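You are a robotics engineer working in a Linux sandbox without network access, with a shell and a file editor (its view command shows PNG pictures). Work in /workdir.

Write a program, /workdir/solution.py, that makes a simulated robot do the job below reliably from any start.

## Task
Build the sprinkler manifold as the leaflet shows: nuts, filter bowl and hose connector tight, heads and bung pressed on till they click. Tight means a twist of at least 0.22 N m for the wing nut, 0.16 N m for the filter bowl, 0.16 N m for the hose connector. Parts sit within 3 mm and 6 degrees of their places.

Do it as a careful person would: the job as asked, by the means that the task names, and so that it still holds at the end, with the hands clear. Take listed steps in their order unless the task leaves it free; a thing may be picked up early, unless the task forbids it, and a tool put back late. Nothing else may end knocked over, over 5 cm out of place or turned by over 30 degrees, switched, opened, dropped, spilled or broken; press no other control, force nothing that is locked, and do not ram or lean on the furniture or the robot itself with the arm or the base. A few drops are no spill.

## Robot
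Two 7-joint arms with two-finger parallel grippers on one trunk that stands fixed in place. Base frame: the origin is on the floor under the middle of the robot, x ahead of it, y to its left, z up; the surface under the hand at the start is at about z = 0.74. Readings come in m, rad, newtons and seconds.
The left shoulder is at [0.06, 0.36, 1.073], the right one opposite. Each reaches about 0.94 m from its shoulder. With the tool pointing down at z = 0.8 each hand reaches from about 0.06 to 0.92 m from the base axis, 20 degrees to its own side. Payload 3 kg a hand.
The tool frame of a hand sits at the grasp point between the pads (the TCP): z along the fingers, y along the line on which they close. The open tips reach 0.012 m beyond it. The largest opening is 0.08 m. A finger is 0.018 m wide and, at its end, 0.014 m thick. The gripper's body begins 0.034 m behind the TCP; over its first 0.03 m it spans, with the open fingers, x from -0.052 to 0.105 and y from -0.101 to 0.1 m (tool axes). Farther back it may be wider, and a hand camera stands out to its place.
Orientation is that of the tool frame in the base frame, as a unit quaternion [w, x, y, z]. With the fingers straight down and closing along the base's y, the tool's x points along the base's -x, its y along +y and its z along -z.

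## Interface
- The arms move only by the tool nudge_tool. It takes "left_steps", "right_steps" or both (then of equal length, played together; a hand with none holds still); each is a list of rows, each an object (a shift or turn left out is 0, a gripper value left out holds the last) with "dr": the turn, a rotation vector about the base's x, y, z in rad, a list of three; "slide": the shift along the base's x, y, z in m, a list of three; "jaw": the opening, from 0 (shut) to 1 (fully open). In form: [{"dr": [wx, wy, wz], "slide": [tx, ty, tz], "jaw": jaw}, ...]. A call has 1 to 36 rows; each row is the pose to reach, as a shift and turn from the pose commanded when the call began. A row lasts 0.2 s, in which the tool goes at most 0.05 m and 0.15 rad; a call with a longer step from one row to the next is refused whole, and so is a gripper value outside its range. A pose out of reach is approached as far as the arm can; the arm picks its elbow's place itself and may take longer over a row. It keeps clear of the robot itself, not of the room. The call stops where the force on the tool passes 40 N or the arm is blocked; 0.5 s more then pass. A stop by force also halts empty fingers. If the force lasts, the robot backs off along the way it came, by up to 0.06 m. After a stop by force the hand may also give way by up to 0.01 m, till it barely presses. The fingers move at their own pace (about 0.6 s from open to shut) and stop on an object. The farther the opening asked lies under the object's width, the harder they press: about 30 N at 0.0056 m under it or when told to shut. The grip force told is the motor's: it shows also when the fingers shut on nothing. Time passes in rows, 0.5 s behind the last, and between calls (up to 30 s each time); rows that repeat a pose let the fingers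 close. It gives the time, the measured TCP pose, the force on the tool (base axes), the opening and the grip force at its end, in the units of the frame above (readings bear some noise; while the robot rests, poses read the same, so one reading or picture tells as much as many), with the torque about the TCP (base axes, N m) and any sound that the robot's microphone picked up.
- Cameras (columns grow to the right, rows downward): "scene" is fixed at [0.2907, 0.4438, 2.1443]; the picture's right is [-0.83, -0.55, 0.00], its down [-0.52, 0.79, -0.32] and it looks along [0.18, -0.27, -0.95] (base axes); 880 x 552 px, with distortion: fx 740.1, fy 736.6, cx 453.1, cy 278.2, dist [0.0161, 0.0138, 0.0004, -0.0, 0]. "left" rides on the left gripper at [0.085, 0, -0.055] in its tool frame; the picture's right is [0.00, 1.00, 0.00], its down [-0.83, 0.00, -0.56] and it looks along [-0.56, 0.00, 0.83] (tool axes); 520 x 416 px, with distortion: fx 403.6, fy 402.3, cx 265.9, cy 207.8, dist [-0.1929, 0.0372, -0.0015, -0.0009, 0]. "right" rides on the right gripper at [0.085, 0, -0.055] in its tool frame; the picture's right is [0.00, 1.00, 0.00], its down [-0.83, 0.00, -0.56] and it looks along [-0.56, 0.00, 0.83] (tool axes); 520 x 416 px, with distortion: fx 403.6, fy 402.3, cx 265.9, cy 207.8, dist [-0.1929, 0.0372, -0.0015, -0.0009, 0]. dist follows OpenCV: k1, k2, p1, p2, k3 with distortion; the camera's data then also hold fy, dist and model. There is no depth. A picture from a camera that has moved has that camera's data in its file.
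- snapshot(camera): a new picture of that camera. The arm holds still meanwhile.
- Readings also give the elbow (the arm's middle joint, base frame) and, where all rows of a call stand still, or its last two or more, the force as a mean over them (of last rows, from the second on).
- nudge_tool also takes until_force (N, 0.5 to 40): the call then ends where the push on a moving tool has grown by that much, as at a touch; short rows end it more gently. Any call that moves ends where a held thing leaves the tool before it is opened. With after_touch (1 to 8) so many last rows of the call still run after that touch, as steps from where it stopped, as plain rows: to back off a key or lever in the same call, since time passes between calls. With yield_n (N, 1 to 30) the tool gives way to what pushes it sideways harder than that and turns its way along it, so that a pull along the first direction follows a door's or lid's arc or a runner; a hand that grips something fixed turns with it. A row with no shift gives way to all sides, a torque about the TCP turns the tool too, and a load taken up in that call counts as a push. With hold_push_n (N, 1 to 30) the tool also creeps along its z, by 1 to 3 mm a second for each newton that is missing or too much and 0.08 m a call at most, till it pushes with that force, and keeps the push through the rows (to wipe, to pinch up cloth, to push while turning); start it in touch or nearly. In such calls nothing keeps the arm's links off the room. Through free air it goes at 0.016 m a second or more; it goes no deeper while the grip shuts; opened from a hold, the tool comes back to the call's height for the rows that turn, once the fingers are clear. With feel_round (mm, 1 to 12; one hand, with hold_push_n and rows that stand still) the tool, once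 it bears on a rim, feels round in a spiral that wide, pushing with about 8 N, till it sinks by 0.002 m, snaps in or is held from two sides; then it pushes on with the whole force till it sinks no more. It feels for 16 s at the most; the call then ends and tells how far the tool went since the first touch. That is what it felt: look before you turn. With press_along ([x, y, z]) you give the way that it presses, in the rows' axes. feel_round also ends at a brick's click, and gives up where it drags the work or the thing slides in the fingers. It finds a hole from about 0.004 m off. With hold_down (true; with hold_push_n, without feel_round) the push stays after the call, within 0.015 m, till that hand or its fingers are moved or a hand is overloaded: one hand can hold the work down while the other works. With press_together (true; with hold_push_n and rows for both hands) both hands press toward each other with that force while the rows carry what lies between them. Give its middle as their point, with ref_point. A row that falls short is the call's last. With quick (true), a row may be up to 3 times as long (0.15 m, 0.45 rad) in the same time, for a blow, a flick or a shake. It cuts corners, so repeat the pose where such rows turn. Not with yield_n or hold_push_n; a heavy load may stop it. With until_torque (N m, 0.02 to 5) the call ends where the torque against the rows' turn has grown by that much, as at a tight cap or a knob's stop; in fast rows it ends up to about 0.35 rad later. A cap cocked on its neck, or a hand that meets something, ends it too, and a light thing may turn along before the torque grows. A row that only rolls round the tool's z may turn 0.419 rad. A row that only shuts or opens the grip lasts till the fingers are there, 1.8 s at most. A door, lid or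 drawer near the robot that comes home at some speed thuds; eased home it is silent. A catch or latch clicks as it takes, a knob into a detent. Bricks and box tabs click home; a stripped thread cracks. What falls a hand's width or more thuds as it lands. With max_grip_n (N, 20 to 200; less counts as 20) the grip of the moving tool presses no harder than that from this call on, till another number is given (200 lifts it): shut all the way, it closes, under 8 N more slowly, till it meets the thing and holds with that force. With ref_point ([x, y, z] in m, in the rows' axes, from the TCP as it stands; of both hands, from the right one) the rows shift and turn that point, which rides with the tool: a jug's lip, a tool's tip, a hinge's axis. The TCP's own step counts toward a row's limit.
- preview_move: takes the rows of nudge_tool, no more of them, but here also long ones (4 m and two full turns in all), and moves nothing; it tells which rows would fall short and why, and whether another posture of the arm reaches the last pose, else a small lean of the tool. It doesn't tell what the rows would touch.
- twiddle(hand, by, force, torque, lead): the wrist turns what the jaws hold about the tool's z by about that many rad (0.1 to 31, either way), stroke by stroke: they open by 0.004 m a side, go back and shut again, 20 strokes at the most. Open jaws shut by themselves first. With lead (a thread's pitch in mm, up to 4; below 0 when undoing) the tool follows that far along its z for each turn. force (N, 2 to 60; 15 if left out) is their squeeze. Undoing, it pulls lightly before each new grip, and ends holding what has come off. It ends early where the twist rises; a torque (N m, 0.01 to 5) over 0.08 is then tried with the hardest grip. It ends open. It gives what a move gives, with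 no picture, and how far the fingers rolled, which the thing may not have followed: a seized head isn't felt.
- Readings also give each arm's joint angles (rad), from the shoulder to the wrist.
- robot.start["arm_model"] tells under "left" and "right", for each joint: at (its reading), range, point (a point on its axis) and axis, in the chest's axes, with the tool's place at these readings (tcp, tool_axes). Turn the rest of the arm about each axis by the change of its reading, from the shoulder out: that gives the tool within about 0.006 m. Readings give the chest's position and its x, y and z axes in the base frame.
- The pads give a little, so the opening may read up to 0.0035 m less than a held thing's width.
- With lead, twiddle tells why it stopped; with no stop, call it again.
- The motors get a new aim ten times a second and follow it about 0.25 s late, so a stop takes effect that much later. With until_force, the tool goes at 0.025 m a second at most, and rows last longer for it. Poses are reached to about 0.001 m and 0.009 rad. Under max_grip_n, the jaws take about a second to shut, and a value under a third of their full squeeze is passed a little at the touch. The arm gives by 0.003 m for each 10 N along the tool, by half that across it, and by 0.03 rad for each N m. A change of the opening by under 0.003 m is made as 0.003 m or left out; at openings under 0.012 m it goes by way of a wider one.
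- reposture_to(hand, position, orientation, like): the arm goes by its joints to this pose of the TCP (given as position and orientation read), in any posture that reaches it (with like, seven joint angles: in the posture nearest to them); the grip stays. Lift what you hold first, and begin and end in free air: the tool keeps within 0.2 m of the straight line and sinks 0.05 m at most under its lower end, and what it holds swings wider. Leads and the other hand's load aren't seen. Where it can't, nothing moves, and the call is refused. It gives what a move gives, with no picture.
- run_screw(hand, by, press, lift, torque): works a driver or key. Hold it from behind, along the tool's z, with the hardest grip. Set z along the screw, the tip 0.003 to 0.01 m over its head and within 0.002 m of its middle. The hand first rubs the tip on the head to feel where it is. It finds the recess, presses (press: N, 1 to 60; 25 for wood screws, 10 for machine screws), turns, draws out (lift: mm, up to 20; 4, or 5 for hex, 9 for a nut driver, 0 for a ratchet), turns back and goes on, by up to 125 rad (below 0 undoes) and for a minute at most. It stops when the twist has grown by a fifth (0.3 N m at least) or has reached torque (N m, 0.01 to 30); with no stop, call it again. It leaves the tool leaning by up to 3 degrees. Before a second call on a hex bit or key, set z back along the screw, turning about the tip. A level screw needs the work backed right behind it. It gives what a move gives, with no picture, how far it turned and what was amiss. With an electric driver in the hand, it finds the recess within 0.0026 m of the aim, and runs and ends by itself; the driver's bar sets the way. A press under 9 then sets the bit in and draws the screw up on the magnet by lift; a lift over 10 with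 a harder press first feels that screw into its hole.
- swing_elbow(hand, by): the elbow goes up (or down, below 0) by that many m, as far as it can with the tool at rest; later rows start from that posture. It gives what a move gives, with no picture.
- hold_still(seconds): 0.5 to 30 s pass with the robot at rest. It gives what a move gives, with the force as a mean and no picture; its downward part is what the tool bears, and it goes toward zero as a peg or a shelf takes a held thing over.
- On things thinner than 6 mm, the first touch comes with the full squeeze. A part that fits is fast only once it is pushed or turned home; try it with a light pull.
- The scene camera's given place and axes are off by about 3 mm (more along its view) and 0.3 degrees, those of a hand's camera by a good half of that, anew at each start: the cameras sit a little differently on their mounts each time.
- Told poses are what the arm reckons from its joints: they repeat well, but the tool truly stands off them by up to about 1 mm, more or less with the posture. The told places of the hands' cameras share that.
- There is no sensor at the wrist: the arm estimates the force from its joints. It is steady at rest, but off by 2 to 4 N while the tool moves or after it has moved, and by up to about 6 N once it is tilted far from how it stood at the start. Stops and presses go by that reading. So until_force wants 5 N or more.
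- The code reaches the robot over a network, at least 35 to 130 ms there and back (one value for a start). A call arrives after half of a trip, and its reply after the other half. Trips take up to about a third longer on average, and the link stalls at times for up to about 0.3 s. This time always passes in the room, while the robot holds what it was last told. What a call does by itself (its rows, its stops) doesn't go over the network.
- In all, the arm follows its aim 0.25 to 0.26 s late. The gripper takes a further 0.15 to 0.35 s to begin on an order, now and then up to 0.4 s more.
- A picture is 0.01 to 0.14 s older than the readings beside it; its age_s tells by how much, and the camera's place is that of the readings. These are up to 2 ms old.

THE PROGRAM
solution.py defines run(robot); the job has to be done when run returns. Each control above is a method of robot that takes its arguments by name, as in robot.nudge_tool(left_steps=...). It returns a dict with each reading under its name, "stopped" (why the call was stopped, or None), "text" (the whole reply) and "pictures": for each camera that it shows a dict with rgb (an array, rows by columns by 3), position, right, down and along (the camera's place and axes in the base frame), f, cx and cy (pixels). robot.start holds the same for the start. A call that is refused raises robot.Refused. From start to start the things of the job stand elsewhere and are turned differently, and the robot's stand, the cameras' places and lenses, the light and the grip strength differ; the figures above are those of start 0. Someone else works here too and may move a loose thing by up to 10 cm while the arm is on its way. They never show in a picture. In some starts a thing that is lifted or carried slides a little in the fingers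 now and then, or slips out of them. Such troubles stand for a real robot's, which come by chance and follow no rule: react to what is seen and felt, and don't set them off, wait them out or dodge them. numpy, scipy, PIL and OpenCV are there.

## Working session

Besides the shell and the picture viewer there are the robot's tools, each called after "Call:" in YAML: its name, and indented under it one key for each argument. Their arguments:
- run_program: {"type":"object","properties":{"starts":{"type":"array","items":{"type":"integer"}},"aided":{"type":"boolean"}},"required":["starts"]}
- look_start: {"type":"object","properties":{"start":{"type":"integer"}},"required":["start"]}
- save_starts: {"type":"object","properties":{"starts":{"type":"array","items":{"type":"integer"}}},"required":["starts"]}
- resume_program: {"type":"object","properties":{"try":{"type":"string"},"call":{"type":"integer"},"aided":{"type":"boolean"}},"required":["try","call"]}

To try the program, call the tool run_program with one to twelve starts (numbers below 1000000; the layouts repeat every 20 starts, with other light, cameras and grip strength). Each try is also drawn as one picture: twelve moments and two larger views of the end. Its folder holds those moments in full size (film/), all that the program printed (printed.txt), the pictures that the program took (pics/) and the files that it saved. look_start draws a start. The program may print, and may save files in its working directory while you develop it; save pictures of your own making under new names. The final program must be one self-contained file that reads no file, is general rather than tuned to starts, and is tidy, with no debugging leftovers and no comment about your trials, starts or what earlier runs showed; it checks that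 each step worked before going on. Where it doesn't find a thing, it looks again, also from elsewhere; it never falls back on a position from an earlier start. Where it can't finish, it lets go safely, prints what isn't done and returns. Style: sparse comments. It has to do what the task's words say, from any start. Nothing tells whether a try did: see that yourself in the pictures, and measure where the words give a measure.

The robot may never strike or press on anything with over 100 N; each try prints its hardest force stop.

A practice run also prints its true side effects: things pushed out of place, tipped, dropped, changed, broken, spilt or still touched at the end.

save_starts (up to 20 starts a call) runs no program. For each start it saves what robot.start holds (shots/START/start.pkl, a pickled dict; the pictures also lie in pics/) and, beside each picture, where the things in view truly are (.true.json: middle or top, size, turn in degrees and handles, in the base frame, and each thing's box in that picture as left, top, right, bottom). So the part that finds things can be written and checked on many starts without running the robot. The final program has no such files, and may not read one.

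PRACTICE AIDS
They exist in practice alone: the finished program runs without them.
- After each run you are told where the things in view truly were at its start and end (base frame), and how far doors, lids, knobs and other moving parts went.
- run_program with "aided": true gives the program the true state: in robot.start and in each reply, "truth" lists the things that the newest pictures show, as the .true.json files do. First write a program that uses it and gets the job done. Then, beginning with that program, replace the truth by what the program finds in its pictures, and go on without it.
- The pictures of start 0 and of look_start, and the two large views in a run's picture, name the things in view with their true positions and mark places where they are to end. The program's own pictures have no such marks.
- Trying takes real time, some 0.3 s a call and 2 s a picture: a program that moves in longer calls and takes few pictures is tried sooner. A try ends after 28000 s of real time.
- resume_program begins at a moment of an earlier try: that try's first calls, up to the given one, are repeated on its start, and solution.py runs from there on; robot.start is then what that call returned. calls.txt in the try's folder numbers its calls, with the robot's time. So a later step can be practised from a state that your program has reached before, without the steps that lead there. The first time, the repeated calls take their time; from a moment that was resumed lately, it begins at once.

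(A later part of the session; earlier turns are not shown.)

```bash
cd /workdir && cat src/h_plan.py src/z_dev.py x6.py build.sh ed.py lg.py
```

```text
# ---------------------------------------------------------------- planning

PITCHES = (0, 10, 20, 30, 33, 35, 38, 41, 45, 50, -10, -20, -30, -38, -42, -45, -48, -51, -55)
GOOD_ENOUGH = 1.6


@dataclass
class Grasp:
    arm: Arm
    stance: np.ndarray
    hold: Pose
    point: np.ndarray
    width: float
    merit: float
    shape: Shape = None
    score: float = 0.0

    @property
    def endwise(self):
        return abs(self.hold.axis[1]) > 0.5

    def pitches_for(self, tilt):
        """The tool's pitches at which the held part has a tilt."""
        if self.endwise:
            return [self.stance[4:] @ level(self.stance[3])[:2]] * bool(tilt > 45)
        upright = np.degrees(np.arctan2(-self.hold.axis[0], -self.hold.axis[2]))
        return [pitch for pitch in {wrap(upright + tilt), wrap(upright - tilt)} if -60.5 < pitch < 56]


@dataclass
class Move:
    grasp: Grasp
    place: np.ndarray
    merit: float
    final: bool = False

    @property
    def landing(self):
        return tool_pose(self.place) * self.grasp.hold


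class Planner:
    """Chooses hands and stances for one part among the things that stand about."""

    def __init__(self, bench, arms, part, absent=(), added=()):
        self.bench, self.arms, self.part = bench, arms, part
        self.things = bench.obstacles(part, *absent) + list(added)
        self.overall = overall_relief(self.things)
        self.reliefs = {}

    def relief(self, point):
        key = tuple(np.round(point[:2] / 0.06))
        if key not in self.reliefs:
            self.reliefs[key] = Relief(self.things, np.array(key) * 0.06, 0.22)
        return self.reliefs[key]

    def merits(self, arm, stances, opening):
        """Higher with more room, less lean and less strain; minus infinity where a stance will not do."""
        merits = np.full(len(stances), -np.inf)
        relief = self.relief(stances[0])
        left = np.flatnonzero(norm(stances[:, :3] - 0.2 * tool_axes(stances)[:, :, 2] - arm.shoulder) < 0.83)
        room = np.full(len(left), 8.0)
        for cloud, rise in ((finger_skin(opening), 0), (HAND.skin, 0.4)):
            if len(left):
                room = np.minimum(room, relief.room(placed(cloud, stances[left]), rise))
                left, room = left[room > 0], room[room > 0]
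        if len(left):
            strain, wrist = arm.postures(stances[left])
            clear = (self.overall.gaps(wrist, 32) > 0.06) & (self.overall.gaps(wrist, 64) > 0.035)
            askew = np.abs(stances[left, 3] - arm.bearing(stances[0, :3]))
            merit = 5 - 5 / room - norm(stances[left, 4:]) / 25 - strain - askew / 250
            merits[left] = np.where(clear & (strain < 1), merit, -np.inf)
        return merits

    def best(self, arm, groups, opening):
        """The best stance of each group, with its merit."""
        merits = np.split(self.merits(arm, np.vstack(groups), opening), np.cumsum([len(g) for g in groups])[:-1])
        return [(m.max(), group[m.argmax()]) for group, m in zip(groups, merits)]

    def grasps(self, pose):
        part = self.part.at(pose)
        lying = 1 < pose.tilt < 179
        height, width = part.side_grip if lying else part.grip
        point = part.handle([0, 0, height])
        if part.toppled:
            point = point - pose.R[2] * (pose(point)[2] - part.bottom - 4.2 * MM)
        rise = min(9 * MM if pose.tilt > 1 else part.rise, pose(point)[2] - part.bottom - 1.4 * MM)
        ways = [(point, width, rise, 0, (0,) if part.rolled else PITCHES)]
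        if part.shape is NUT and pose.tilt < 1:
            ways.append((np.array([0, 0, 6 * MM]), 14.6 * MM, 4.4 * MM, 90, (0, 10, 20, -10, -20)))
        if part.shape is NUT and abs(pose.tilt - 90) < 5:
            ways += [(np.array([0, y, 9.5]) * MM, 19 * MM, (5.9 + y * pose.R[2, 1]) * MM, 90, (0, 10, -10))
                     for y in (-8.5, 8.5) if y * pose.R[2, 1] > -1]
        if lying and part.round and part.shape.height < 0.068:
            middle = np.array([0, 0, part.shape.height / 2])
            ways += [(middle, part.shape.height, min(9 * MM, pose(middle)[2] - floor - 1.6 * MM), 90, (0, 15, 30, -15, -30))
                     for floor in {round(part.bottom, 3), max(MAT_Z, round(part.bottom, 3))}]
        found = []
        for arm in self.arms:
            for point, width, rise, across, pitches in ways:
                yaws = arm.yaws(pose(point), 15 if part.round and not lying else 180, (pose * part.handle).yaw + across)
                groups = [reaching(pose(point) + max(0, MM - rise) * UP, pad_point(pitch, max(rise, MM)), yaws, pitch)
                          for pitch in pitches]
                if lying or part.shape is PIPE:
                    groups = [s[None] for group in groups for s in group]
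                found += [Grasp(arm, s, tool_pose(s).inverse() * pose, point, width, merit - across / 60)
                          for merit, s in self.best(arm, groups, width + 9 * MM) if np.isfinite(merit)]
        return found

    def placing(self, grasps, contact, tilts, yaw, final=False):
        """The best move that brings a part's grip point to contact(grasp, pitch), or None."""
        moves = []
        for arm in self.arms:
            options = []
            for g, tilt in ((g, tilt) for g in grasps if g.arm is arm for tilt in tilts):
                for pitch in g.pitches_for(tilt):
                    point = contact(g, pitch)
                    through = 0 if yaw is None else yaw - (tool_pose(stance(point, 0, pitch)) * g.hold).yaw
                    yaws = arm.yaws(point, 360 if yaw is not None else 15 if final else 30, through)
                    if len(yaws) and not (final and abs(pitch) > self.part.pitch):
                        options.append((g, (tilt ** 2 - tilts[0] ** 2) / (20 * tilts[-1] + 1), reaching(point, g.hold(g.point), yaws, pitch)))
            if options:
                best = self.best(arm, [option[2] for option in options], max(g.width for g, *_ in options) + 6 * MM)
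                moves += [Move(g, s, merit + g.merit - cost, final)
                          for (g, cost, _), (merit, s) in zip(options, best) if np.isfinite(merit)]
        return max(moves, key=lambda move: move.merit, default=None)

    def mounting(self, grasps):
        goal = self.bench.goal(self.part)
        return self.placing(grasps, lambda g, _: goal(g.point), [0], goal.yaw if self.part.shape is PIPE else None, True)

    def setting_down(self, grasps, spot, tilt, yaw=None):
        def contact(g, pitch):
            up = (tool_axes(stance(spot, 0, pitch)) @ g.hold.R)[2]
            return np.array([*spot[:2], MAT_Z - ((self.part.shape.corners - g.point) @ up).min()])

        raised = tilt == 0 and self.part.slack and (tool_pose(grasps[0].stance) * grasps[0].hold).tilt > 45
        move = self.placing(grasps, contact, np.array([0.3, 0.7, 1]) * self.part.slack if raised else [tilt], yaw)
        if move and self.relief(spot).gaps(move.landing(self.part.shape.skin) + 2 * MM * UP, 8) > 0:
            return move

    def spots(self, toward):
        """Free places on the mat, the handiest first."""
        frame = self.bench.frame
        spots = [(u, v, 0) for u in np.arange(-0.36, 0.37, 0.06) for v in (-0.125, -0.152, -0.175)]
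        spots += [(side * u, v, 0) for side in (-1, 1) for u in (0.26, 0.36) for v in (-0.06, 0.02, 0.1)]
        spots = frame(spots)
        free = [self.overall.gaps(spots[:, None] + MM * UP, margin) > 0 for margin in (32, 64)]
        edge = frame.inverse()(spots)[:, 1] < -0.16
        cost = norm((spots - toward)[:, :2]) + 0.1 * ~free[1] + 0.1 * edge
        return spots[[k for k in np.argsort(cost) if free[0][k]]]

    def next_move(self, pose, may_shift=True):
        """Mounts the part if one grasp will do; otherwise sets it down so that it gets closer to that."""
        part, grasps = self.part, self.grasps(pose)
        goal = self.bench.goal(part)
        best = self.mounting(grasps)
        if part.shape is PIPE:
            aims = [(0, goal.yaw)] * may_shift
        elif pose.tilt < 1:
            aims = [(0, None)] * may_shift
        elif pose.tilt < 179:
            aims = [(0, None)] + [(part.lying, self.bench.frame.yaw - 90 + by) for by in (0, 45, -45, 90, -90)] * may_shift
        else:
            aims = [(90, None)]
        spots = self.spots((pose.p + 2 * goal.p) * [1, 0.6, 1] / 3 - [0.1, 0, 0])
        for tilt, yaw in aims:
            if not grasps or (best and best.merit > GOOD_ENOUGH):
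                break
            moves = []
            for spot in spots[:24 if yaw is None or tilt == 0 else 6]:
                moves += filter(None, [self.setting_down(grasps, spot, tilt, yaw)])
                if len(moves) > 2 and max(move.merit for move in moves) > GOOD_ENOUGH + 2:
                    break
            for move in sorted(moves, key=lambda move: -move.merit)[:3]:
                if not best or best.merit < min(move.merit, GOOD_ENOUGH):
                    following = self.next_move(settled(part.at(move.landing)).pose, bool(pose.tilt > 179))
                    move.merit = min(move.merit, following.merit - 0.5) if following else -np.inf
                    if following and (not best or move.merit > best.merit):
                        best = move
        return best

    def clearings(self, away_from):
        """Moves that take the part out of the way, upright if it can be."""
        grasps = self.grasps(self.part.pose)
        spots = [spot for spot in self.spots(self.part.centre)
                 if norm((spot - away_from)[:, :2]).min() > 0.17 and norm(spot - self.part.centre) > 0.06]
        for tilt in dict.fromkeys((0, self.part.pose.tilt)) if grasps else ():
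            for spot in spots[:16]:
                move = self.setting_down(grasps, spot, tilt)
                if move and move.merit > GOOD_ENOUGH - 1:
                    yield move

    def stroke(self, options, opening, wanted):
        """The best range of yaws for turning: options give the arm and a function from yaws to stances."""
        found = []
        for arm, stances in options:
            yaws = arm.yaws(stances(np.zeros(1))[0, :3], 5)
            merits = self.merits(arm, stances(yaws), opening)
            for first in np.flatnonzero(np.isfinite(merits)):
                worst = np.minimum.accumulate(merits[first:])
                span = yaws[first:] - yaws[first]
                worth = np.where((span >= wanted[0]) & (span <= wanted[1]), worst + 1.5 * np.log(span + 1), -np.inf)
                found.append((worth.max(), arm, stances, yaws[first + worth.argmax()], yaws[first]))
        best = max(found, key=lambda entry: entry[0], default=(-np.inf,))
        return best[1:] if np.isfinite(best[0]) else None

    def gripping_stroke(self):
        part = self.part
        height, width, rise = (np.array([20, 31, 4.5]) * MM) if part.shape is CONNECTOR else (*part.grip, part.rise)
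        contact = self.bench.goal(part)([0, 0, height])
        options = [(arm, partial(reaching, contact, pad_point(pitch, rise), pitch=pitch))
                   for arm in self.arms for pitch in (0, 10, 20, 30, 40, -10, -20, -30, -40)]
        stroke = self.stroke(options, width + 7 * MM, (25, 150))
        return stroke and (*stroke, width)

    def fork_stroke(self):
        """Turning a wing nut between the finger tips, which lean in under the pipe's ports."""
        contact = self.bench.goal(self.part)([0, 0, FORK_HEIGHT + 2 * MM])
        leans = (10, 19, 24) if self.part.seat[0] < 0 else (19, 24)

        def stances(yaws, lean):
            s = stance(contact, yaws)
            s[..., 4:] = lean * level(self.bench.pipe.pose.yaw + 90)[:2]
            s[..., :3] -= tool_axes(s) @ [0, 0, 10 * MM]
            return s

        return self.stroke([(arm, partial(stances, lean=lean)) for arm in self.arms for lean in leans], FORK_GAP, (210, 210))

    def pressing(self):
        top = self.bench.goal(self.part)([0, 0, self.part.shape.height])
        found = [(*self.best(arm, [reaching(top, pad_point(pitch, 0), arm.yaws(top, 15), pitch)], 0)[0], arm)
                 for arm in self.arms for pitch in (0, 12, 24, 36, -12, -24, -36)]
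        merit, s, arm = max(found, key=lambda entry: entry[0])
        return (arm, s) if np.isfinite(merit) else None


def bulk(opening, *more):
    return thinned(np.vstack([HAND.skin, finger_skin(opening), *more]), 10 * MM)


def route(arm, goal, things, opening):
    """Stations to a goal: straight up, across just over what stands about, and straight down."""
    relief = overall_relief(things)
    cloud = np.vstack([bulk(arm.opening), bulk(opening), *(arm.hold(part.shape.skin) for part in arm.load)])
    clearance = 0.018 if arm.part else 0.035
    start = arm.at
    middle = (start + goal) / 2 * [1, 1, 1, 1, 0, 0]
    hub = np.r_[arm.shoulder[:2] + 0.62 * level(arm.bearing(middle[:3]))[:2], middle[2:]]
    early, late = np.r_[start[:3], goal[3:]], np.r_[goal[:3], start[3:]]
    options = []
    for via in ([], [middle], [late], [early], [start * [1, 1, 1, 1, 0, 0], goal * [1, 1, 1, 1, 0, 0]], [hub]):
        path = np.vstack([start, between([start, *via, goal], 0.02 if arm.part else 0.035, 7.4)])
        need = path[:, 2] - relief.gaps(placed(cloud, path), 12) + clearance
        wrist = arm.postures(path)[1]
        need = np.maximum(need, path[:, 2] + np.maximum(0.07 - relief.gaps(wrist, 32), 0.045 - relief.gaps(wrist, 64)))
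        need[[0, -1]] = np.maximum(need[[0, -1]], path[[0, -1], 2])
        steps = np.arange(len(path))
        path[:, 2] = (need - 0.02 * np.maximum(np.abs(steps[:, None] - steps) - 2, 0)).max(1)
        strain = np.minimum(arm.postures(path)[0], 3)
        options.append((np.maximum(strain - max(1, strain[0], strain[-1]), 0).sum(), path))
        if options[-1][0] == 0:
            break
    path = min(options, key=lambda option: option[0])[1]
    return [path[0], *path, path[-1], goal]


def viewpoint(arms, thing, things, yaws, distances=(0.19, 0.23, 0.28, 0.34, 0.42)):
    """The arm and stance that show a thing best from about one of the yaws."""
    relief, cloud = overall_relief([thing, *things]), bulk(0.08)
    distance, yaw, pitch = (a.ravel() for a in np.meshgrid(distances, yaws, (-12, 0, 12, 24, 36)))
    stances = stance(thing.centre, yaw, pitch)
    axes = tool_axes(stances)
    stances[:, :3] -= axes @ CAMERA_AT + distance[:, None] * (axes @ CAMERA_ALONG)
    cost = distance * 12 + np.abs(pitch + 6) / 25 + np.abs(yaw - yaws[0]) / 90
    cost[relief.gaps(placed(cloud, stances), 12) < 0.03] = np.inf
    sample = thing.pose(thinned(thing.shape.skin, thing.shape.radius / 2))
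    near = [other for other in things if norm(other.centre - thing.centre) < 0.12 + other.shape.radius]
    options = []
    for arm in arms:
        strain, wrist = arm.postures(stances)
        total = np.where((strain < 1) & (relief.gaps(wrist, 64) > 0.06), cost + strain + 0.5 * arm.parked, np.inf)
        for k in np.argsort(total)[:25]:
            hidden = covered(sample, tool_pose(stances[k])(CAMERA_AT), near, -MM).mean()
            options.append((total[k] + 5 * hidden, arm, stances[k]))
    total, arm, s = min(options, key=lambda option: option[0])
    return (arm, s) if np.isfinite(total) else None




import os, pickle, json, sys, time  #DEVFILE
CFG = json.load(open('/workdir/cfg.json'))
LOG = open('log.txt', 'w')


class Counted:
    def __init__(self, robot):
        self.robot, self.n = robot, 0
        self.start, self.Refused = robot.start, robot.Refused

    def __getattr__(self, name):
        def call(**k):
            self.n += 1
            return getattr(self.robot, name)(**k)
        return call


def plain(v):
    return ('Pose', v.p, v.R) if isinstance(v, Pose) else v


def unplain(v):
    return Pose(*v[1:]) if isinstance(v, tuple) and len(v) == 3 and isinstance(v[0], str) and v[0] == 'Pose' else v


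def state_of(job):
    b = job.bench
    pack = lambda o, skip: {k: plain(v) for k, v in o.__dict__.items() if k not in skip}
    return dict(n=job.robot.n, frame=plain(b.frame), tints=dict(b.tints), things=[pack(t, ('shape',)) for t in (b.slab, b.block, *b.parts)],
                arms=[dict(pack(a, ('robot', 'part', 'reply', 'grasp')), held=a.part and a.part.name, g=a.part and (a.grasp.stance, a.grasp.point, a.grasp.width, a.grasp.score), t=a.reply['t']) for a in job.arms])


def restore(bench, arms, S):
    bench.frame, bench.tints = unplain(S['frame']), S['tints']
    for t, d in zip((bench.slab, bench.block, *bench.parts), S['things']):
        t.__dict__.update({k: unplain(v) for k, v in d.items() if k in ('pose', 'mounted', 'done', 'clicked', 'score')})
    for a, d in zip(arms, S['arms']):
        a.__dict__.update({k: unplain(v) for k, v in d.items()})
        a.part = next((p for p in bench.parts if p.name == d['held']), None); a.reply = {'t': d['t']}
        if a.part:
            g = d.get('g') or (a.at, np.array([0, 0, a.part.grip[0]]), a.part.grip[1], 0.7)
            a.grasp = Grasp(a, g[0], a.hold, g[1], g[2], 0, a.part.shape.squeezed(a.hold.R[1], a.opening / .029) if a.part.shape is GROMMET else a.part.shape, g[3])


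def checkpoint(job, part):
    note('==', part.name, 'call', job.robot.n, 't', max(a.reply['t'] for a in job.arms), 'cpu', round(time.process_time()))
    pickle.dump(state_of(job), open('cp_%d.pkl' % job.robot.n, 'wb'))
    if part.name == CFG.get('stop'): raise Trouble('dev stop')


def keep(job, arm, picture):
    LOG.write('[%d]' % job.robot.n)
    job.pics = getattr(job, 'pics', 0) + 1
    pickle.dump((job.pics, arm.side, {k: v for k, v in picture.items() if k != 'rgb'}, state_of(job)), open('shots.pkl', 'ab'))


Job.checkpoint, Job.keep = checkpoint, keep
_Job = Job
_init = Job.__init__


def init(self, robot):
    robot = Counted(robot)
    if 'arm_model' in robot.start and not CFG.get('resume'):
        return _init(self, robot)
    S = pickle.load(open(CFG['resume'], 'rb'))
    self.robot, self.bench, self.arms = robot, Bench(), [object.__new__(Arm) for _ in range(2)]
    restore(self.bench, self.arms, S); robot.n = S['n']
    for a in self.arms: a.robot = robot
    self.stale = False


Job.__init__ = init


def dev_hook(job):
    if CFG.get('exp'):
        exec(compile(open('/workdir/' + CFG['exp']).read(), 'exp', 'exec'), globals())
        if not experiment(job):
            for p in job.bench.parts: p.done = True
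    return job
import traceback
T0=time.time(); LIMIT=CFG.get('minutes',24)*60
_ga=Counted.__getattr__
def _limited(self,name):
    if time.time()-T0>LIMIT: note('TIME',self.n); raise SystemExit
    return _ga(self,name)
Counted.__getattr__=_limited
def experiment(job):
    B=job.bench; n=int(os.getcwd().split('start')[-1])
    job.begin()
    first=CFG['first'].get(str(n),1)
    for p in [B.pipe]+B.parts[first:]+B.parts[1:first]*CFG.get('cycle',0):
        job.checkpoint(p); note('   wall',round((time.time()-T0)/60,1))
        try: p.done=job.mount(p)
        except Exception: note('!!CRASH',traceback.format_exc()[-700:]); job.recover()
        if not p.done: note('!!FAILED',p.name)
    note('END',job.robot.n,max(a.reply['t'] for a in job.arms),round((time.time()-T0)/60,1))
#!/bin/bash
# ./build.sh [final] ; cfg.json: {"resume": path, "stop": part name}
cd /workdir
if [ "$1" == final ]; then cat src/[a-y]_*.py | grep -v '#DEV$' | sed -E 's/^    (.*)  #DEVINDENT$/\1/' > solution.py
else cat src/*.py > solution.py; echo "${1:-{\}}" > cfg.json; fi
python3 -c "compile(open('solution.py').read(),'s','exec')"
def sub(p,a,b):
    p='src/'+p if '/' not in p else p
    s=open(p).read(); assert s.count(a)==1,(p,s.count(a),a); open(p,'w').write(s.replace(a,b))
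def span(p,a,b,new):
    p='src/'+p if '/' not in p else p
    s=open(p).read(); i=s.index(a); j=s.index(b,i) if b else len(s); open(p,'w').write(s[:i]+new+s[j:])
"""lg.py RUN_START [from-regex [to-regex]] : compact log"""
import sys,re,os
t=open('runs/%s/log.txt'%sys.argv[1].replace('_','_start')).read()
t=re.sub(r'STOP t:.*?left_elbow[^\n]*','STOP',t,flags=re.S)
t=re.sub(r'; the commanded pose is now the measured one|\(the readings.*?\)|stopped in row|riser\'s |   wall.*\n','',t)
t=re.sub(r'(\d\.\d)\d+(?=[ \]])(?=[^\[\n]*\])',r'\1',t); t=re.sub(r'\[ +','[',t); t=re.sub(r' +',' ',t); t=t.replace('.0,',',').replace('.0]',']').replace(', ',',')
L=t.split('\n'); a=sys.argv[2] if len(sys.argv)>2 else '.'; b=sys.argv[3] if len(sys.argv)>3 else 'ZZZ'
i=next(k for k,l in enumerate(L) if re.search(a,l)); j=next((k for k,l in enumerate(L) if k>i and re.search(b,l)),len(L))
drop=os.environ.get('X','fork .*False|STOP$|strangers|^ ?\\[-?[\\d.]+ ')
print('\n'.join(l[:int(os.environ.get('W',150))] for l in L[i:j+1] if not re.search(drop,l)))
```

```bash
cd /workdir && sed -n 1,290p src/i_job.py
```

```text
# ---------------------------------------------------------------- the job

class Job:
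    def __init__(self, robot):
        self.robot, self.bench = robot, Bench()
        self.arms = [Arm(robot, side) for side in ("left", "right")]
        self.stale = False

    def planner(self, part, *absent):
        return Planner(self.bench, self.arms, part, absent)

    # ---- moving and looking

    def travel(self, arm, goal, opening=None):
        for other in self.arms:
            if other is not arm:
                self.park(other)
        self.cross(arm, goal, opening)

    def cross(self, arm, goal, opening=None):
        things = self.bench.obstacles(*arm.load)
        stations = route(arm, goal, things, arm.opening if opening is None else opening)
        if opening is not None and stations[0][2] > arm.at[2] + 0.005 and arm.at[2] < MAT_Z + 0.2:
            arm.move(stations[0])
        arm.move(*stations, jaw=opening, step=0.03 if arm.part else 0.045)

    def park(self, arm):
        if not arm.parked:
            self.cross(arm, stance([0.5, 0.48 * arm.sign, 1.1], 0))
            arm.parked = True

    def look(self, arm):
        picture = self.robot.snapshot(camera=arm.side)["pictures"][arm.side]
        shot = Shot(picture, arm.mount, fingers(arm.pose, arm.opening))
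        self.keep(arm, picture)  #DEV
        return self.bench.see(arm.side, shot)

    def look_down(self, arm, point, distance, yaw):
        for pitch in (-10, 0, 10, 20, 30):
            s = stance(point, yaw, pitch)
            s[:3] -= tool_axes(s) @ (CAMERA_AT + distance * CAMERA_ALONG)
            if arm.postures(s[None])[0][0] < 1:
                break
        if self.bench.slab.pose:
            self.travel(arm, s, 0.08)
        else:
            arm.move(s)
        return self.look(arm)

    def look_at(self, thing, yaws, **options):
        view = viewpoint(self.arms, thing, self.bench.obstacles(thing), yaws, **options)
        if not view:
            raise Trouble(f"no view of the {thing.name}")
        self.travel(*view, 0.08)
        return self.look(view[0])

    def overview(self, arm, places=((0.17, -0.04), (0.4, -0.03))):
        frame = self.bench.frame
        return [self.look_down(arm, frame([-arm.sign * u, v, 0]), 0.44, frame.yaw + 90) for u, v in places]

    def begin(self):
        bench = self.bench
        for distance, spread in ((0.55, 0.2), (0.62, 0.12), (0.5, 0.3)):
            shots = [self.look_down(arm, [0.68, spread * arm.sign, MAT_Z], distance, -12 * arm.sign) for arm in self.arms]
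            bench.find([bench.slab], shots)
            if bench.slab.pose:
                bench.frame = bench.slab.pose
                bench.find([bench.pipe], [bench.see(arm.side, shot) for arm, shot in zip(self.arms, shots)])
                if bench.pipe.pose:
                    break
        else:
            raise Trouble("the slab and the pipe were not found")
        shots = []
        for arm in self.arms[::-1]:
            self.calibrate(arm)
            shots += self.overview(arm)
        self.survey(shots)

    def calibrate(self, arm):
        bench = self.bench
        middle = bench.frame([-0.03 * arm.sign, -0.14, 0.175])
        middle[:2] -= unit(middle - arm.shoulder)[:2] * max(0, norm((middle - arm.shoulder)[:2]) - 0.76)
        for _ in range(3):
            shots = []
            for yaw in (-70, 70, 0):
                self.travel(arm, stance(middle, yaw * arm.sign))
                shots.append(self.look(arm))
            for thing in (bench.slab, bench.pipe):
                thing.pose = refit(thing, shots, bench.things(thing), 4, 1.5, (14, 6, 3))[0].pose
            mount, score = calibrate(shots, [bench.pipe, bench.slab], [], Pose())
            note(" calib", arm.side, mount.p * 1000, score)  #DEV
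            if score > 0.4:
                arm.mount, bench.frame = mount, bench.slab.pose
                return
            bench.pipe.pose = None
            self.search([bench.pipe])
        raise Trouble(f"the {arm.side} camera could not be checked")

    def survey(self, shots=None):
        """Looks the whole mat over and finds anew what is not where it was."""
        bench = self.bench
        shots = shots or [shot for arm in sorted(self.arms, key=lambda arm: arm.parked) for shot in self.overview(arm)]
        bench.shift(bench.slab.pose, bench.refind(bench.slab, shots))
        if bench.block.pose:
            bench.block.pose = bench.refind(bench.block, shots)
        bench.find([bench.block], shots)
        for part in bench.astray(shots):
            part.pose = None
        bench.find(bench.loose(), shots)
        self.stale = False
        note(" survey: missing", [p.name for p in bench.loose() if not p.pose], "weak", [(p.name, round(float(p.score), 2)) for p in bench.loose() if p.pose and getattr(p, "score", 1) < 0.62])  #DEV

    def search(self, wanted):
        for places in (((0.17, -0.04), (0.4, -0.03)), ((0.02, -0.1), (0.25, -0.15)), ((0.05, 0.05), (0.3, 0.12), (0.52, 0))):
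            shots = [shot for arm in sorted(self.arms, key=lambda arm: arm.parked) for shot in self.overview(arm, places)]
            self.survey(shots)
            if all(thing.pose for thing in wanted):
                return
        raise Trouble(f"the {wanted[0].name} was not found")

    def inspect(self, part):
        """Makes sure from close by where a loose part is and how it lies."""
        bench, ahead = self.bench, self.bench.frame.yaw + 90
        if not part.pose:
            self.search([part])
        options = dict(distances=(0.3, 0.36, 0.42)) if part.shape.radius > 0.05 else {}
        shots = [self.look_at(part, ahead + side * np.array([35, 15, 60, 85]), **options) for side in (1, -1)]
        guesses = bench.guesses(part, shots, part.centre)
        if part.shape is NUT and not any(score > 0.52 for score, _ in guesses):
            guesses = bench.guesses(part, shots, part.centre, "dim")
        note(" inspect", part.name, [(round(float(s), 2), round(g.pose.tilt), round(g.pose.yaw), (bench.frame.inverse()(g.centre) * 1000).round().tolist()) for s, g in guesses[:2]])  #DEV
        guesses = [guess for score, guess in guesses if score > max(0.52, guesses[0][0] - 0.1)]
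        if not guesses:
            part.pose = None
            raise Trouble(f"the {part.name} is not where it was")
        part.pose = min(guesses, key=lambda guess: norm(guess.centre - part.centre)).pose
        if bench.astray(shots) or bench.strangers(shots, part.centre):
            self.survey()
            if not part.pose:
                raise Trouble(f"the {part.name} was moved")

    def track(self, arm, shots):
        """Follows the slab, and the pipe on it, which may have shifted a little."""
        bench = self.bench
        lead = bench.pipe if bench.pipe.mounted else bench.slab
        others = bench.things(lead, *arm.load) + arm.load
        flat = lead.at(Pose([*lead.pose.p[:2], MAT_Z + SLAB_TOP * MM * (lead is bench.pipe)], lead.pose.R))
        for slide, reach in ((1.5, (10, 4, 3)), (6, (40, 12, 4, 3))):
            twists = np.vstack([freedom((slide, slide, 0), (0, 0, slide / 3)), freedom((0, 0, 0.5 * (lead is bench.pipe)))])
            pose, score = fit(flat, shots, twists, others, reach)
            if score > 0.4:
                break
        if score < 0.35:
            self.stale = True
            raise Trouble(f"the {lead.name} is not where it was")
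        if norm(pose.p - lead.pose.p) > MM or score < 0.5: note("  track", score, (pose.p - lead.pose.p) * 1000, pose.yaw - lead.pose.yaw)  #DEV
        bench.shift(lead.pose, pose)

    # ---- picking and placing

    def pick(self, part, move):
        grasp, arm, bench = move.grasp, move.grasp.arm, self.bench
        note(" move", part.name, arm.side, *["%d/%d" % (s[3], round(s[4:] @ level(s[3])[:2])) for s in (grasp.stance, move.place)], move.merit, move.final, round(move.landing.tilt))  #DEV
        self.travel(arm, moved(grasp.stance, (0.04 + part.shape.height * (part.pose.tilt < 1) - grasp.point[2] * (part.pose.tilt < 1)) * UP), grasp.width + 9 * MM)
        shot = self.look(arm)
        others = bench.things(part)
        seen, score = refit(part, [shot], others, 1, 2, (12, 4, 3), 0.6)
        note("  hover", score, shot.shows(seen, others), (seen.centre - part.centre) * 1000)  #DEV
        if score < (0.3 if shot.shows(seen, others)[0] > 0.15 else 0.6) or norm(seen.centre - part.centre) > 0.006:
            raise Trouble(f"the {part.name} is not where it was")
        s = moved(grasp.stance, seen.pose(grasp.point) - part.pose(grasp.point))
        s = reaching(seen.pose(grasp.point), tool_pose(s).inverse()(seen.pose(grasp.point)),
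                     s[3] + wrap(seen.pose.yaw - part.pose.yaw), s[4:] @ level(s[3])[:2])
        part.pose = seen.pose
        arm.move(np.r_[s[:2], arm.at[2], s[3:]])
        if arm.move(s, step=0.005, until_force=11) and arm.at[2] > s[2] + 0.002:
            raise Trouble(f"the hand met something over the {part.name}")
        if part.toppled:
            arm.rise(-0.006, step=0.001, until_force=6)
        arm.touching = True
        soft = part.shape is GROMMET and not grasp.endwise
        arm.jaws(26 * MM if soft else 0, max_grip_n=22 if part.shape is SCREEN else 45)
        if not -0.0045 - 0.003 * soft < arm.opening - grasp.width < 0.003:
            raise Trouble(f"the {part.name} is not in the grip ({arm.opening / MM:.1f} mm)")
        hold = arm.pose.inverse() * part.pose
        hold = hold.shifted([0, -hold(grasp.point)[1], 0])
        grasp.shape = part.shape.squeezed(hold.R[1], arm.opening / grasp.width) if soft else part.shape
        held, grasp.score = refit(part.at(arm.pose * hold, grasp.shape), [self.look(arm)], others, 0.5, 0.3, (6, 3, 3), 0.3)
        part.pose = held.pose
        arm.part, arm.hold, arm.grasp, arm.touching = part, arm.pose.inverse() * part.pose, grasp, False
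        note("  picked", grasp.score, arm.opening * 1000, (arm.hold.p - grasp.hold.p) * 1000)  #DEV

    def check_hold(self, arm, shot, pushed=False):
        """Sees whether the held part has slid or swung in the fingers."""
        part, = arm.load
        others = self.bench.things(part)
        swing = hinged(freedom(spin=(0.2, 3 if pushed else 0.4, 0.2), axes=arm.pose.R), part, arm.grasp.point)
        firm = np.vstack([freedom((0.4, 0.4, 0.3), axes=arm.pose.R), swing])
        loose = np.vstack([freedom((3, 0, 3), (0, 5, 0), arm.pose.R), freedom((0, 0.4, 0), axes=arm.pose.R)])
        steady = fit(part, [shot], firm, others, (3, 3, 3))
        slid = fit(part, [shot], loose, others, (20, 8, 3, 3))
        pose, score = slid if steady[1] < min(slid[1] - 0.08, arm.grasp.score - 0.1) else steady
        arm.grasp.score = max(arm.grasp.score, score)
        note("  hold", steady[1], (steady[0].p - part.pose.p) @ arm.pose.R * 1000, slid[1], (slid[0].p - part.pose.p) @ arm.pose.R * 1000, np.degrees(rotvec(slid[0].R @ part.pose.R.T) @ arm.pose.R)[1], shot.shows(part.at(pose), others))  #DEV
        if score < 0.35 or shot.shows(part.at(pose), others)[0] < 0.12:
            raise Trouble(f"the {part.name} does not sit right in the hand")
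        arm.hold = arm.pose.inverse() * pose

    def set_down(self, arm, place):
        part = arm.part
        self.travel(arm, moved(place, 0.014 * UP))
        touched = arm.move(moved(place, -0.008 * UP), step=0.0015, until_force=6)
        pose = arm.pose * arm.hold
        note("  set down", touched, (part.at(pose).bottom - MAT_Z) * 1000)  #DEV
        arm.let_go(arm.grasp.width + 7 * MM)
        part.pose = settled(part.at(pose)).pose
        arm.rise(0.04)

    def over_seat(self, arm, height):
        """The stance that holds the part upright, its foot at a height over its seat."""
        goal, held = self.bench.goal(arm.part), arm.pose * arm.hold
        right = np.cross(held.axis, UP) if held.tilt > 1.5 else np.zeros(3)
        if arm.part.shape is PIPE:
            right = right + np.radians(wrap(goal.yaw - held.yaw)) * UP
        R = turn(right) @ (arm.pose.R if right.any() else tool_axes(arm.at))
        point = [0, LUG_Y * MM, 0] if arm.part.shape is PIPE else np.zeros(3)
        return stance_of(Pose(goal(point) + height * UP - R @ arm.hold(point), R), arm.at[3])

    def sight(self, part, shot, load):
        """Looks closely at the stud or the riser that a part goes onto."""
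        bench = self.bench
        if part.shape is NUT:
            stud = Thing("stud", STUD, bench.goal(part))
            pose, score = fit(stud, [shot], freedom((0.7, 0.7, 0)), bench.things(bench.slab, part) + load)
            note("  stud", score, (pose.p - stud.pose.p) * 1000)  #DEV
            bench.slab.pose = bench.slab.pose.shifted((pose.p - stud.pose.p) * (score > 0.4))
        elif part.shape is HEAD:
            riser = bench.under(part)
            lean = hinged(freedom(spin=(1.5, 1.5, 0)), riser, [0, 0, 0.012])
            pose, score = fit(riser, [shot], lean, bench.things(riser, part) + load, (12, 4, 3))
            note("  riser", score, pose.axis * 57.3)  #DEV
            riser.pose = pose if score > 0.3 else riser.pose

    def aim(self, arm, height, pushed):
        """Looks from a little higher up and returns the stance that holds the part at a height over its seat."""
        for _ in range(4):
            shot = self.look(arm)
            self.check_hold(arm, shot, pushed)
            self.track(arm, [shot])
            self.sight(arm.part, shot, arm.load)
            s = self.over_seat(arm, height)
            if norm((s - arm.at)[:2]) < 0.004 and norm((s - arm.at)[3:]) < 3:
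                return s
            arm.move(moved(s, 0.008 * UP), step=0.004)
        raise Trouble(f"the {arm.part.name} does not line up")

    def push_in(self, arm, start):
        """Lowers the held part, pushing harder as long as it goes on in; returns whether it went in."""
        part = arm.part
        rim = part.rim - part.seat[2]
        stages = [(7, -2)] + [stage for stage in PUSHES if stage[0] <= part.push and part.shape is not GROMMET]
        for force, least in stages:
            way = 0.012 if part.shape is GROMMET else rim + 0.01 + force * 0.0006
            arm.move(moved(start, -way * UP), step=0.001, until_force=force)
            sunk = (self.bench.goal(part).p[2] + rim - (arm.pose * arm.hold).p[2]) / MM
            note("  push", force, "%.1f/%.0f" % (sunk, rim * 1000), (arm.pose.p - start[:3])[:2] * 1000)  #DEV
            if arm.snapped or sunk < least:
                break
        return sunk > (4 if len(stages) > 1 or part.shape is NUT else 2.5) or part.shape is BOWL

    def insert(self, arm, place):
        part = arm.part
        rim = part.rim - part.seat[2]
        self.travel(arm, moved(place, (rim + 0.012) * UP))
        for offset in SEARCH:
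            start = self.aim(arm, rim + 0.004, any(offset))
            start = moved(start, about_z(start[3]) @ np.r_[offset, 0] * MM)
            if any(offset): note("  offset", offset)  #DEV
            arm.move(moved(start, 0.008 * UP), start, step=0.004)
            arm.touching, arm.at[:2] = True, arm.pose.p[:2]
            arm.move(start)
            if self.push_in(arm, start):
                break
            arm.move(moved(start, 0.008 * UP), step=0.004)
            arm.touching = False
        else:
            raise Trouble(f"the {part.name} does not go in")
        part.pose, part.mounted, part.clicked = arm.pose * arm.hold, True, arm.snapped
        arm.let_go(arm.grasp.width + 6 * MM)
        arm.rise(0.035)
```

```bash
cd /workdir && sed -n 291,540p src/i_job.py
```

```text
        return arm

    def choose(self, part):
        """Among parts that are alike, gives this one the place of the handiest."""
        kin = [other for other in self.bench.loose() if other.pose and other.shape is part.shape and other.colour == part.colour]
        if len(kin) > 1:
            moves = [self.planner(other).next_move(other.pose, False) for other in kin]
            kin = [kin[np.argmax([move.merit if move else -np.inf for move in moves])]]
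        for other in kin:
            part.pose, other.pose = other.pose, part.pose

    def bring(self, part):
        """Takes a part to its seat, setting it down on the way where it has to be turned or handed over."""
        self.choose(part)
        for _ in range(8):
            self.inspect(part)
            plan = partial(Planner.next_move, pose=part.pose)
            move = plan(self.planner(part))
            if not move and not self.make_room(part, plan):
                raise Trouble(f"there is no room to handle the {part.name}")
            if move:
                self.pick(part, move)
                if move.final:
                    return self.insert(move.grasp.arm, move.place)
                self.set_down(move.grasp.arm, move.place)
        raise Trouble(f"the {part.name} could not be brought to its place")

    def make_room(self, part, plan, *absent):
        """Moves aside a loose part that stands in the way of a plan, if there is one."""
        places = np.array([part.centre, self.bench.goal(part).p])
        others = [other for other in self.bench.loose() if other.pose and other is not part]
        others.sort(key=lambda other: norm(other.centre - places).min() + 0.05 * (other.pose.tilt > 1))

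        def helpful(other, group):
            for move in islice(self.planner(other).clearings(places), 6):
                if plan(Planner(self.bench, self.arms, part, (*group, *absent), [settled(other.at(move.landing))])):
                    return move

        enough = []
        for group in (group for count in (1, 2, 3) for group in combinations(others[:5], count)):
            if not any(fewer < set(group) for fewer in enough) and plan(self.planner(part, *group, *absent)):
                enough.append(set(group))
                for other in (other for other in group if helpful(other, group)):
                    self.inspect(other)
                    move = helpful(other, group)
                    if move:
                        self.pick(other, move)
                        self.set_down(move.grasp.arm, move.place)
                        return True
        return False

    def with_room(self, part, plan, *absent):
        for _ in range(4):
            found = plan(self.planner(part, *absent))
            if found:
                return found
            if not self.make_room(part, plan, *absent):
                break
        raise Trouble(f"there is no room to fasten the {part.name}")

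    # ---- fastening

    def height_of(self, part, arm):
        """Looks how far a mounted part stands over its seat."""
        bench = self.bench
        shot = self.look(arm)
        if part is not bench.pipe:
            self.track(arm, [shot])
        goal, others = bench.goal(part), bench.things(part)
        yaws = part.pose.yaw + np.arange(0, 180, 20) if part.shape is NUT else [goal.yaw]
        play, spin = (1, 0.5) if part.shape is PIPE else (0.3, 6 * (part.shape is NUT))
        twists = np.vstack([freedom((0, 0, 2), (0, 0, spin)), freedom((play, play, 0))])
        foot = goal.p
        fits = [fit(part.at(Pose(foot + lift * MM * UP, about_z(yaw))), [shot], twists, others, (9, 3, 3))
                for lift in (0, 3, 6, 10) for yaw in yaws]
        pose, score = max(fits, key=lambda pair: pair[1])
        colour = shot.shows(part.at(pose), others)[0]
        note("  seen", score, colour, (pose.p - foot) * 1000, pose.yaw, "t", arm.reply["t"])  #DEV
        if score < 0.4 or colour < 0.15:
            part.pose, part.mounted = None, False
            raise Trouble(f"the {part.name} is not in its place")
        above = pose.p[2] - foot[2]
        part.pose = pose.shifted(-above * UP * (above < 1.8 * MM))
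        return above

    def press(self, part):
        arm, s = self.with_room(part, Planner.pressing)
        s[:2] += (part.pose([0, 0, part.shape.height]) - self.bench.goal(part).p)[:2] * (part.shape.height > 0.03 or part.shape is HEAD)
        above = max(0.0, part.pose.p[2] - self.bench.goal(part).p[2])
        self.travel(arm, moved(s, (above + 0.004) * UP), 0)
        arm.touching = True
        arm.move(moved(s, -0.026 * UP), step=0.001, until_force=part.push)
        note("  pressed", (arm.pose.p[2] - s[2]) * 1000)  #DEV
        part.clicked |= arm.snapped
        arm.touching = False
        arm.rise(0.035)
        arm.jaws(0.04)
        return arm

    def screw(self, part):
        arm, stances, first, last, width = self.with_room(part, Planner.gripping_stroke)
        opening = width + 7 * MM
        note(" screw", arm.side, stances.keywords, first, last)  #DEV
        self.travel(arm, moved(stances(first), 0.04 * UP), opening)
        self.track(arm, [self.look(arm)])
        shift = self.bench.goal(part).p - tool_pose(stances(first))(stances.args[1])
        shift[2] = 0
        if arm.move(moved(stances(first), shift), step=0.005, until_force=11):
            raise Trouble(f"the hand met something at the {part.name}")
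        turned = stops = 0
        while stops < 2 and turned < 6 * 360:
            arm.touching = True
            arm.jaws(0, max_grip_n=32)
            if abs(arm.opening - width) > 0.004:
                raise Trouble(f"the {part.name} is not in the grip")
            yaws = np.linspace(first, last, int((first - last) / (3 if stops else 6)) + 2)[1:]
            stopped = arm.move(*moved(stances(yaws), shift), until_torque=0.4)
            stops = stops + 1 if stopped and (not stops or first - arm.at[3] < 35) else int(stopped)
            turned += first - arm.at[3]
            if stopped or turned > 700: note("  turned", turned, stopped, arm.torque[2], arm.force, arm.opening * 1000)  #DEV
            arm.let_go(opening)
            if stops < 2:
                arm.move(*moved(stances(np.linspace(arm.at[3], first, int((first - arm.at[3]) / 7) + 2)), shift))
        arm.rise(0.04)
        if stops < 2:
            raise Trouble(f"the {part.name} does not come tight")
        return arm

    def spin(self, part):
        """Runs a wing nut down between the finger tips, half a turn at a time."""
        arm, stances, first, last = self.with_room(part, Planner.fork_stroke, self.bench.slab, self.bench.pipe)
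        note(" spin", arm.side, stances.keywords, first, last)  #DEV
        middle = (first + last) / 2
        self.travel(arm, moved(stances(middle), 0.035 * UP), 0.04)
        above = self.height_of(part, arm)
        shift = self.bench.goal(part).p - tool_pose(stances(middle))([0, 0, 10 * MM])
        shift[2] = 0
        arm.jaws(FORK_GAP)
        wings, stops, tight_at = part.pose.yaw + 90, 0, None
        for _ in range(30):
            yaw = first - (first - wings) % 180
            yaw += 180 * (yaw < last + 40)
            s = moved(stances(yaw), shift)
            arm.move(moved(np.r_[s[:3], arm.at[3], s[4:]], (above + 0.013) * UP))
            arm.roll(yaw)
            arm.move(moved(s, (above + 0.002) * UP), step=0.004, until_force=7) or arm.move(moved(s, -0.004 * UP), step=0.001, until_force=6)
            touch = arm.pose.p[2] - s[2]
            if touch > above + 0.004:
                arm.rise(0.025)
                arm.jaws(0.04)
                raise Trouble(f"the fingers did not find the {part.name}'s wings")
            arm.touching, above = True, touch
            s[2] += touch + 0.3 * MM
            while stops < 2 and arm.at[3] > last + 1:
                stopped = arm.move(np.r_[s[:3], last, s[4:]], angle=3 if stops else 7.4, until_torque=0.4)
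                note("  fork", yaw, touch * 1000, arm.at[3], stopped, arm.torque @ arm.pose.axis, arm.force)  #DEV
                stops = stops + 1 if stopped and (not stops or abs(wrap(arm.at[3] - tight_at, 180)) < 20) else int(stopped)
                tight_at = arm.at[3]
                arm.move(np.r_[s[:3], arm.at[3] + (24 if stopped else 17), s[4:]])
                if not stopped:
                    break
            wings = arm.at[3]
            arm.touching = False
            if stops == 2:
                arm.rise(0.035)
                arm.jaws(0.04)
                return arm
        arm.rise(0.035)
        raise Trouble(f"the {part.name} does not come tight")

    def fasten(self, part, arm):
        if part.shape is NUT:
            arm = self.spin(part)
        elif part.shape in (BOWL, CONNECTOR):
            self.height_of(part, arm)
            arm = self.screw(part)
        elif part.push and (self.height_of(part, arm) > 1.2 * MM or part.shape is GROMMET
                            or (part.shape in (BUNG, HEAD) and not part.clicked)):
            arm = self.press(part)
        elif part.push:
            return
        if self.height_of(part, arm) > 1.8 * MM:
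            raise Trouble(f"the {part.name} is not right down")

    def recover(self):
        """Frees the hands; a held part is put on the mat."""
        for arm in self.arms:
            part, touching = arm.part, arm.touching
            if part and "left the tool" not in arm.stopped and arm.opening > 0.008:
                arm.touching = False
                arm.rise(0.03)
                grasp = replace(arm.grasp, hold=arm.hold)
                planner = self.planner(part)
                for spot in planner.spots(arm.pose.p):
                    move = planner.setting_down([grasp], spot, part.pose.tilt) or planner.setting_down([grasp], spot, 0)
                    if move:
                        self.set_down(arm, move.place)
                        break
            elif part:
                part.pose = None
            if arm.part or touching:
                arm.let_go(arm.opening + 0.008)
            if not arm.parked:
                arm.rise(0.03)

    def mount(self, part):
        arm = None
        for _ in range(6):
            try:
                if self.stale:
                    self.survey()
                if not part.mounted:
                    arm = self.bring(part)
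                elif not arm:
                    self.look_at(part, self.bench.frame.yaw + 90 + np.array([0, 30, -30, 60, -60]))
                    arm = next(arm for arm in self.arms if not arm.parked)
                self.fasten(part, arm)
                return True
            except Trouble as trouble:
                print(trouble)
                note("!!", trouble, "call", self.robot.n)  #DEV
                arm = None
                self.recover()
        return False


def run(robot):
    job = Job(robot)
    job = dev_hook(job)  #DEV
    try:
        if not job.bench.slab.pose:  #DEV
            job.begin()  #DEVINDENT
        for part in job.bench.parts:
            if part.done: continue  #DEV
            job.checkpoint(part)  #DEV
            if not job.mount(part):
                break
            part.done = True
    except (Trouble, robot.Refused) as trouble:
        print(trouble)
    for arm in job.arms:
        job.park(arm)
    print("not done:", [part.name for part in job.bench.parts if not part.done])
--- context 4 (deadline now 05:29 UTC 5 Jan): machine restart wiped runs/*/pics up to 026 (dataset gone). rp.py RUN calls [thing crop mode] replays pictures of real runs
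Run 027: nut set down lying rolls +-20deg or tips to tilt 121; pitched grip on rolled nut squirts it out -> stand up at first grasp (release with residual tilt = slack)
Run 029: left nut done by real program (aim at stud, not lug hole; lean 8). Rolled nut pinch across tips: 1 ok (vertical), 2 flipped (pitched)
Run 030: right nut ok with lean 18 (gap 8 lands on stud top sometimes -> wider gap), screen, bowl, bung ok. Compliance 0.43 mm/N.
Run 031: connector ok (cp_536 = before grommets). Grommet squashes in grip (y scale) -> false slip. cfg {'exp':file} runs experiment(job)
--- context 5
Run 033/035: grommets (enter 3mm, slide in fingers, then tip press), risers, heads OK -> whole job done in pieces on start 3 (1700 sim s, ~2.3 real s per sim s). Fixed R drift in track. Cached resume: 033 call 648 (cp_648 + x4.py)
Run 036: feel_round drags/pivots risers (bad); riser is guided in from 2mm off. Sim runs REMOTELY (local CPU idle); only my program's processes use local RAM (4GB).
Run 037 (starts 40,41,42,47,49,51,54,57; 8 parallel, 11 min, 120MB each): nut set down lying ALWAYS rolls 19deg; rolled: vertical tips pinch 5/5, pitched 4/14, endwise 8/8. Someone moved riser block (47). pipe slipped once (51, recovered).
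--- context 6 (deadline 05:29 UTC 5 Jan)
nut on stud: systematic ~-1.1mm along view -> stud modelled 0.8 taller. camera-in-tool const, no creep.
```

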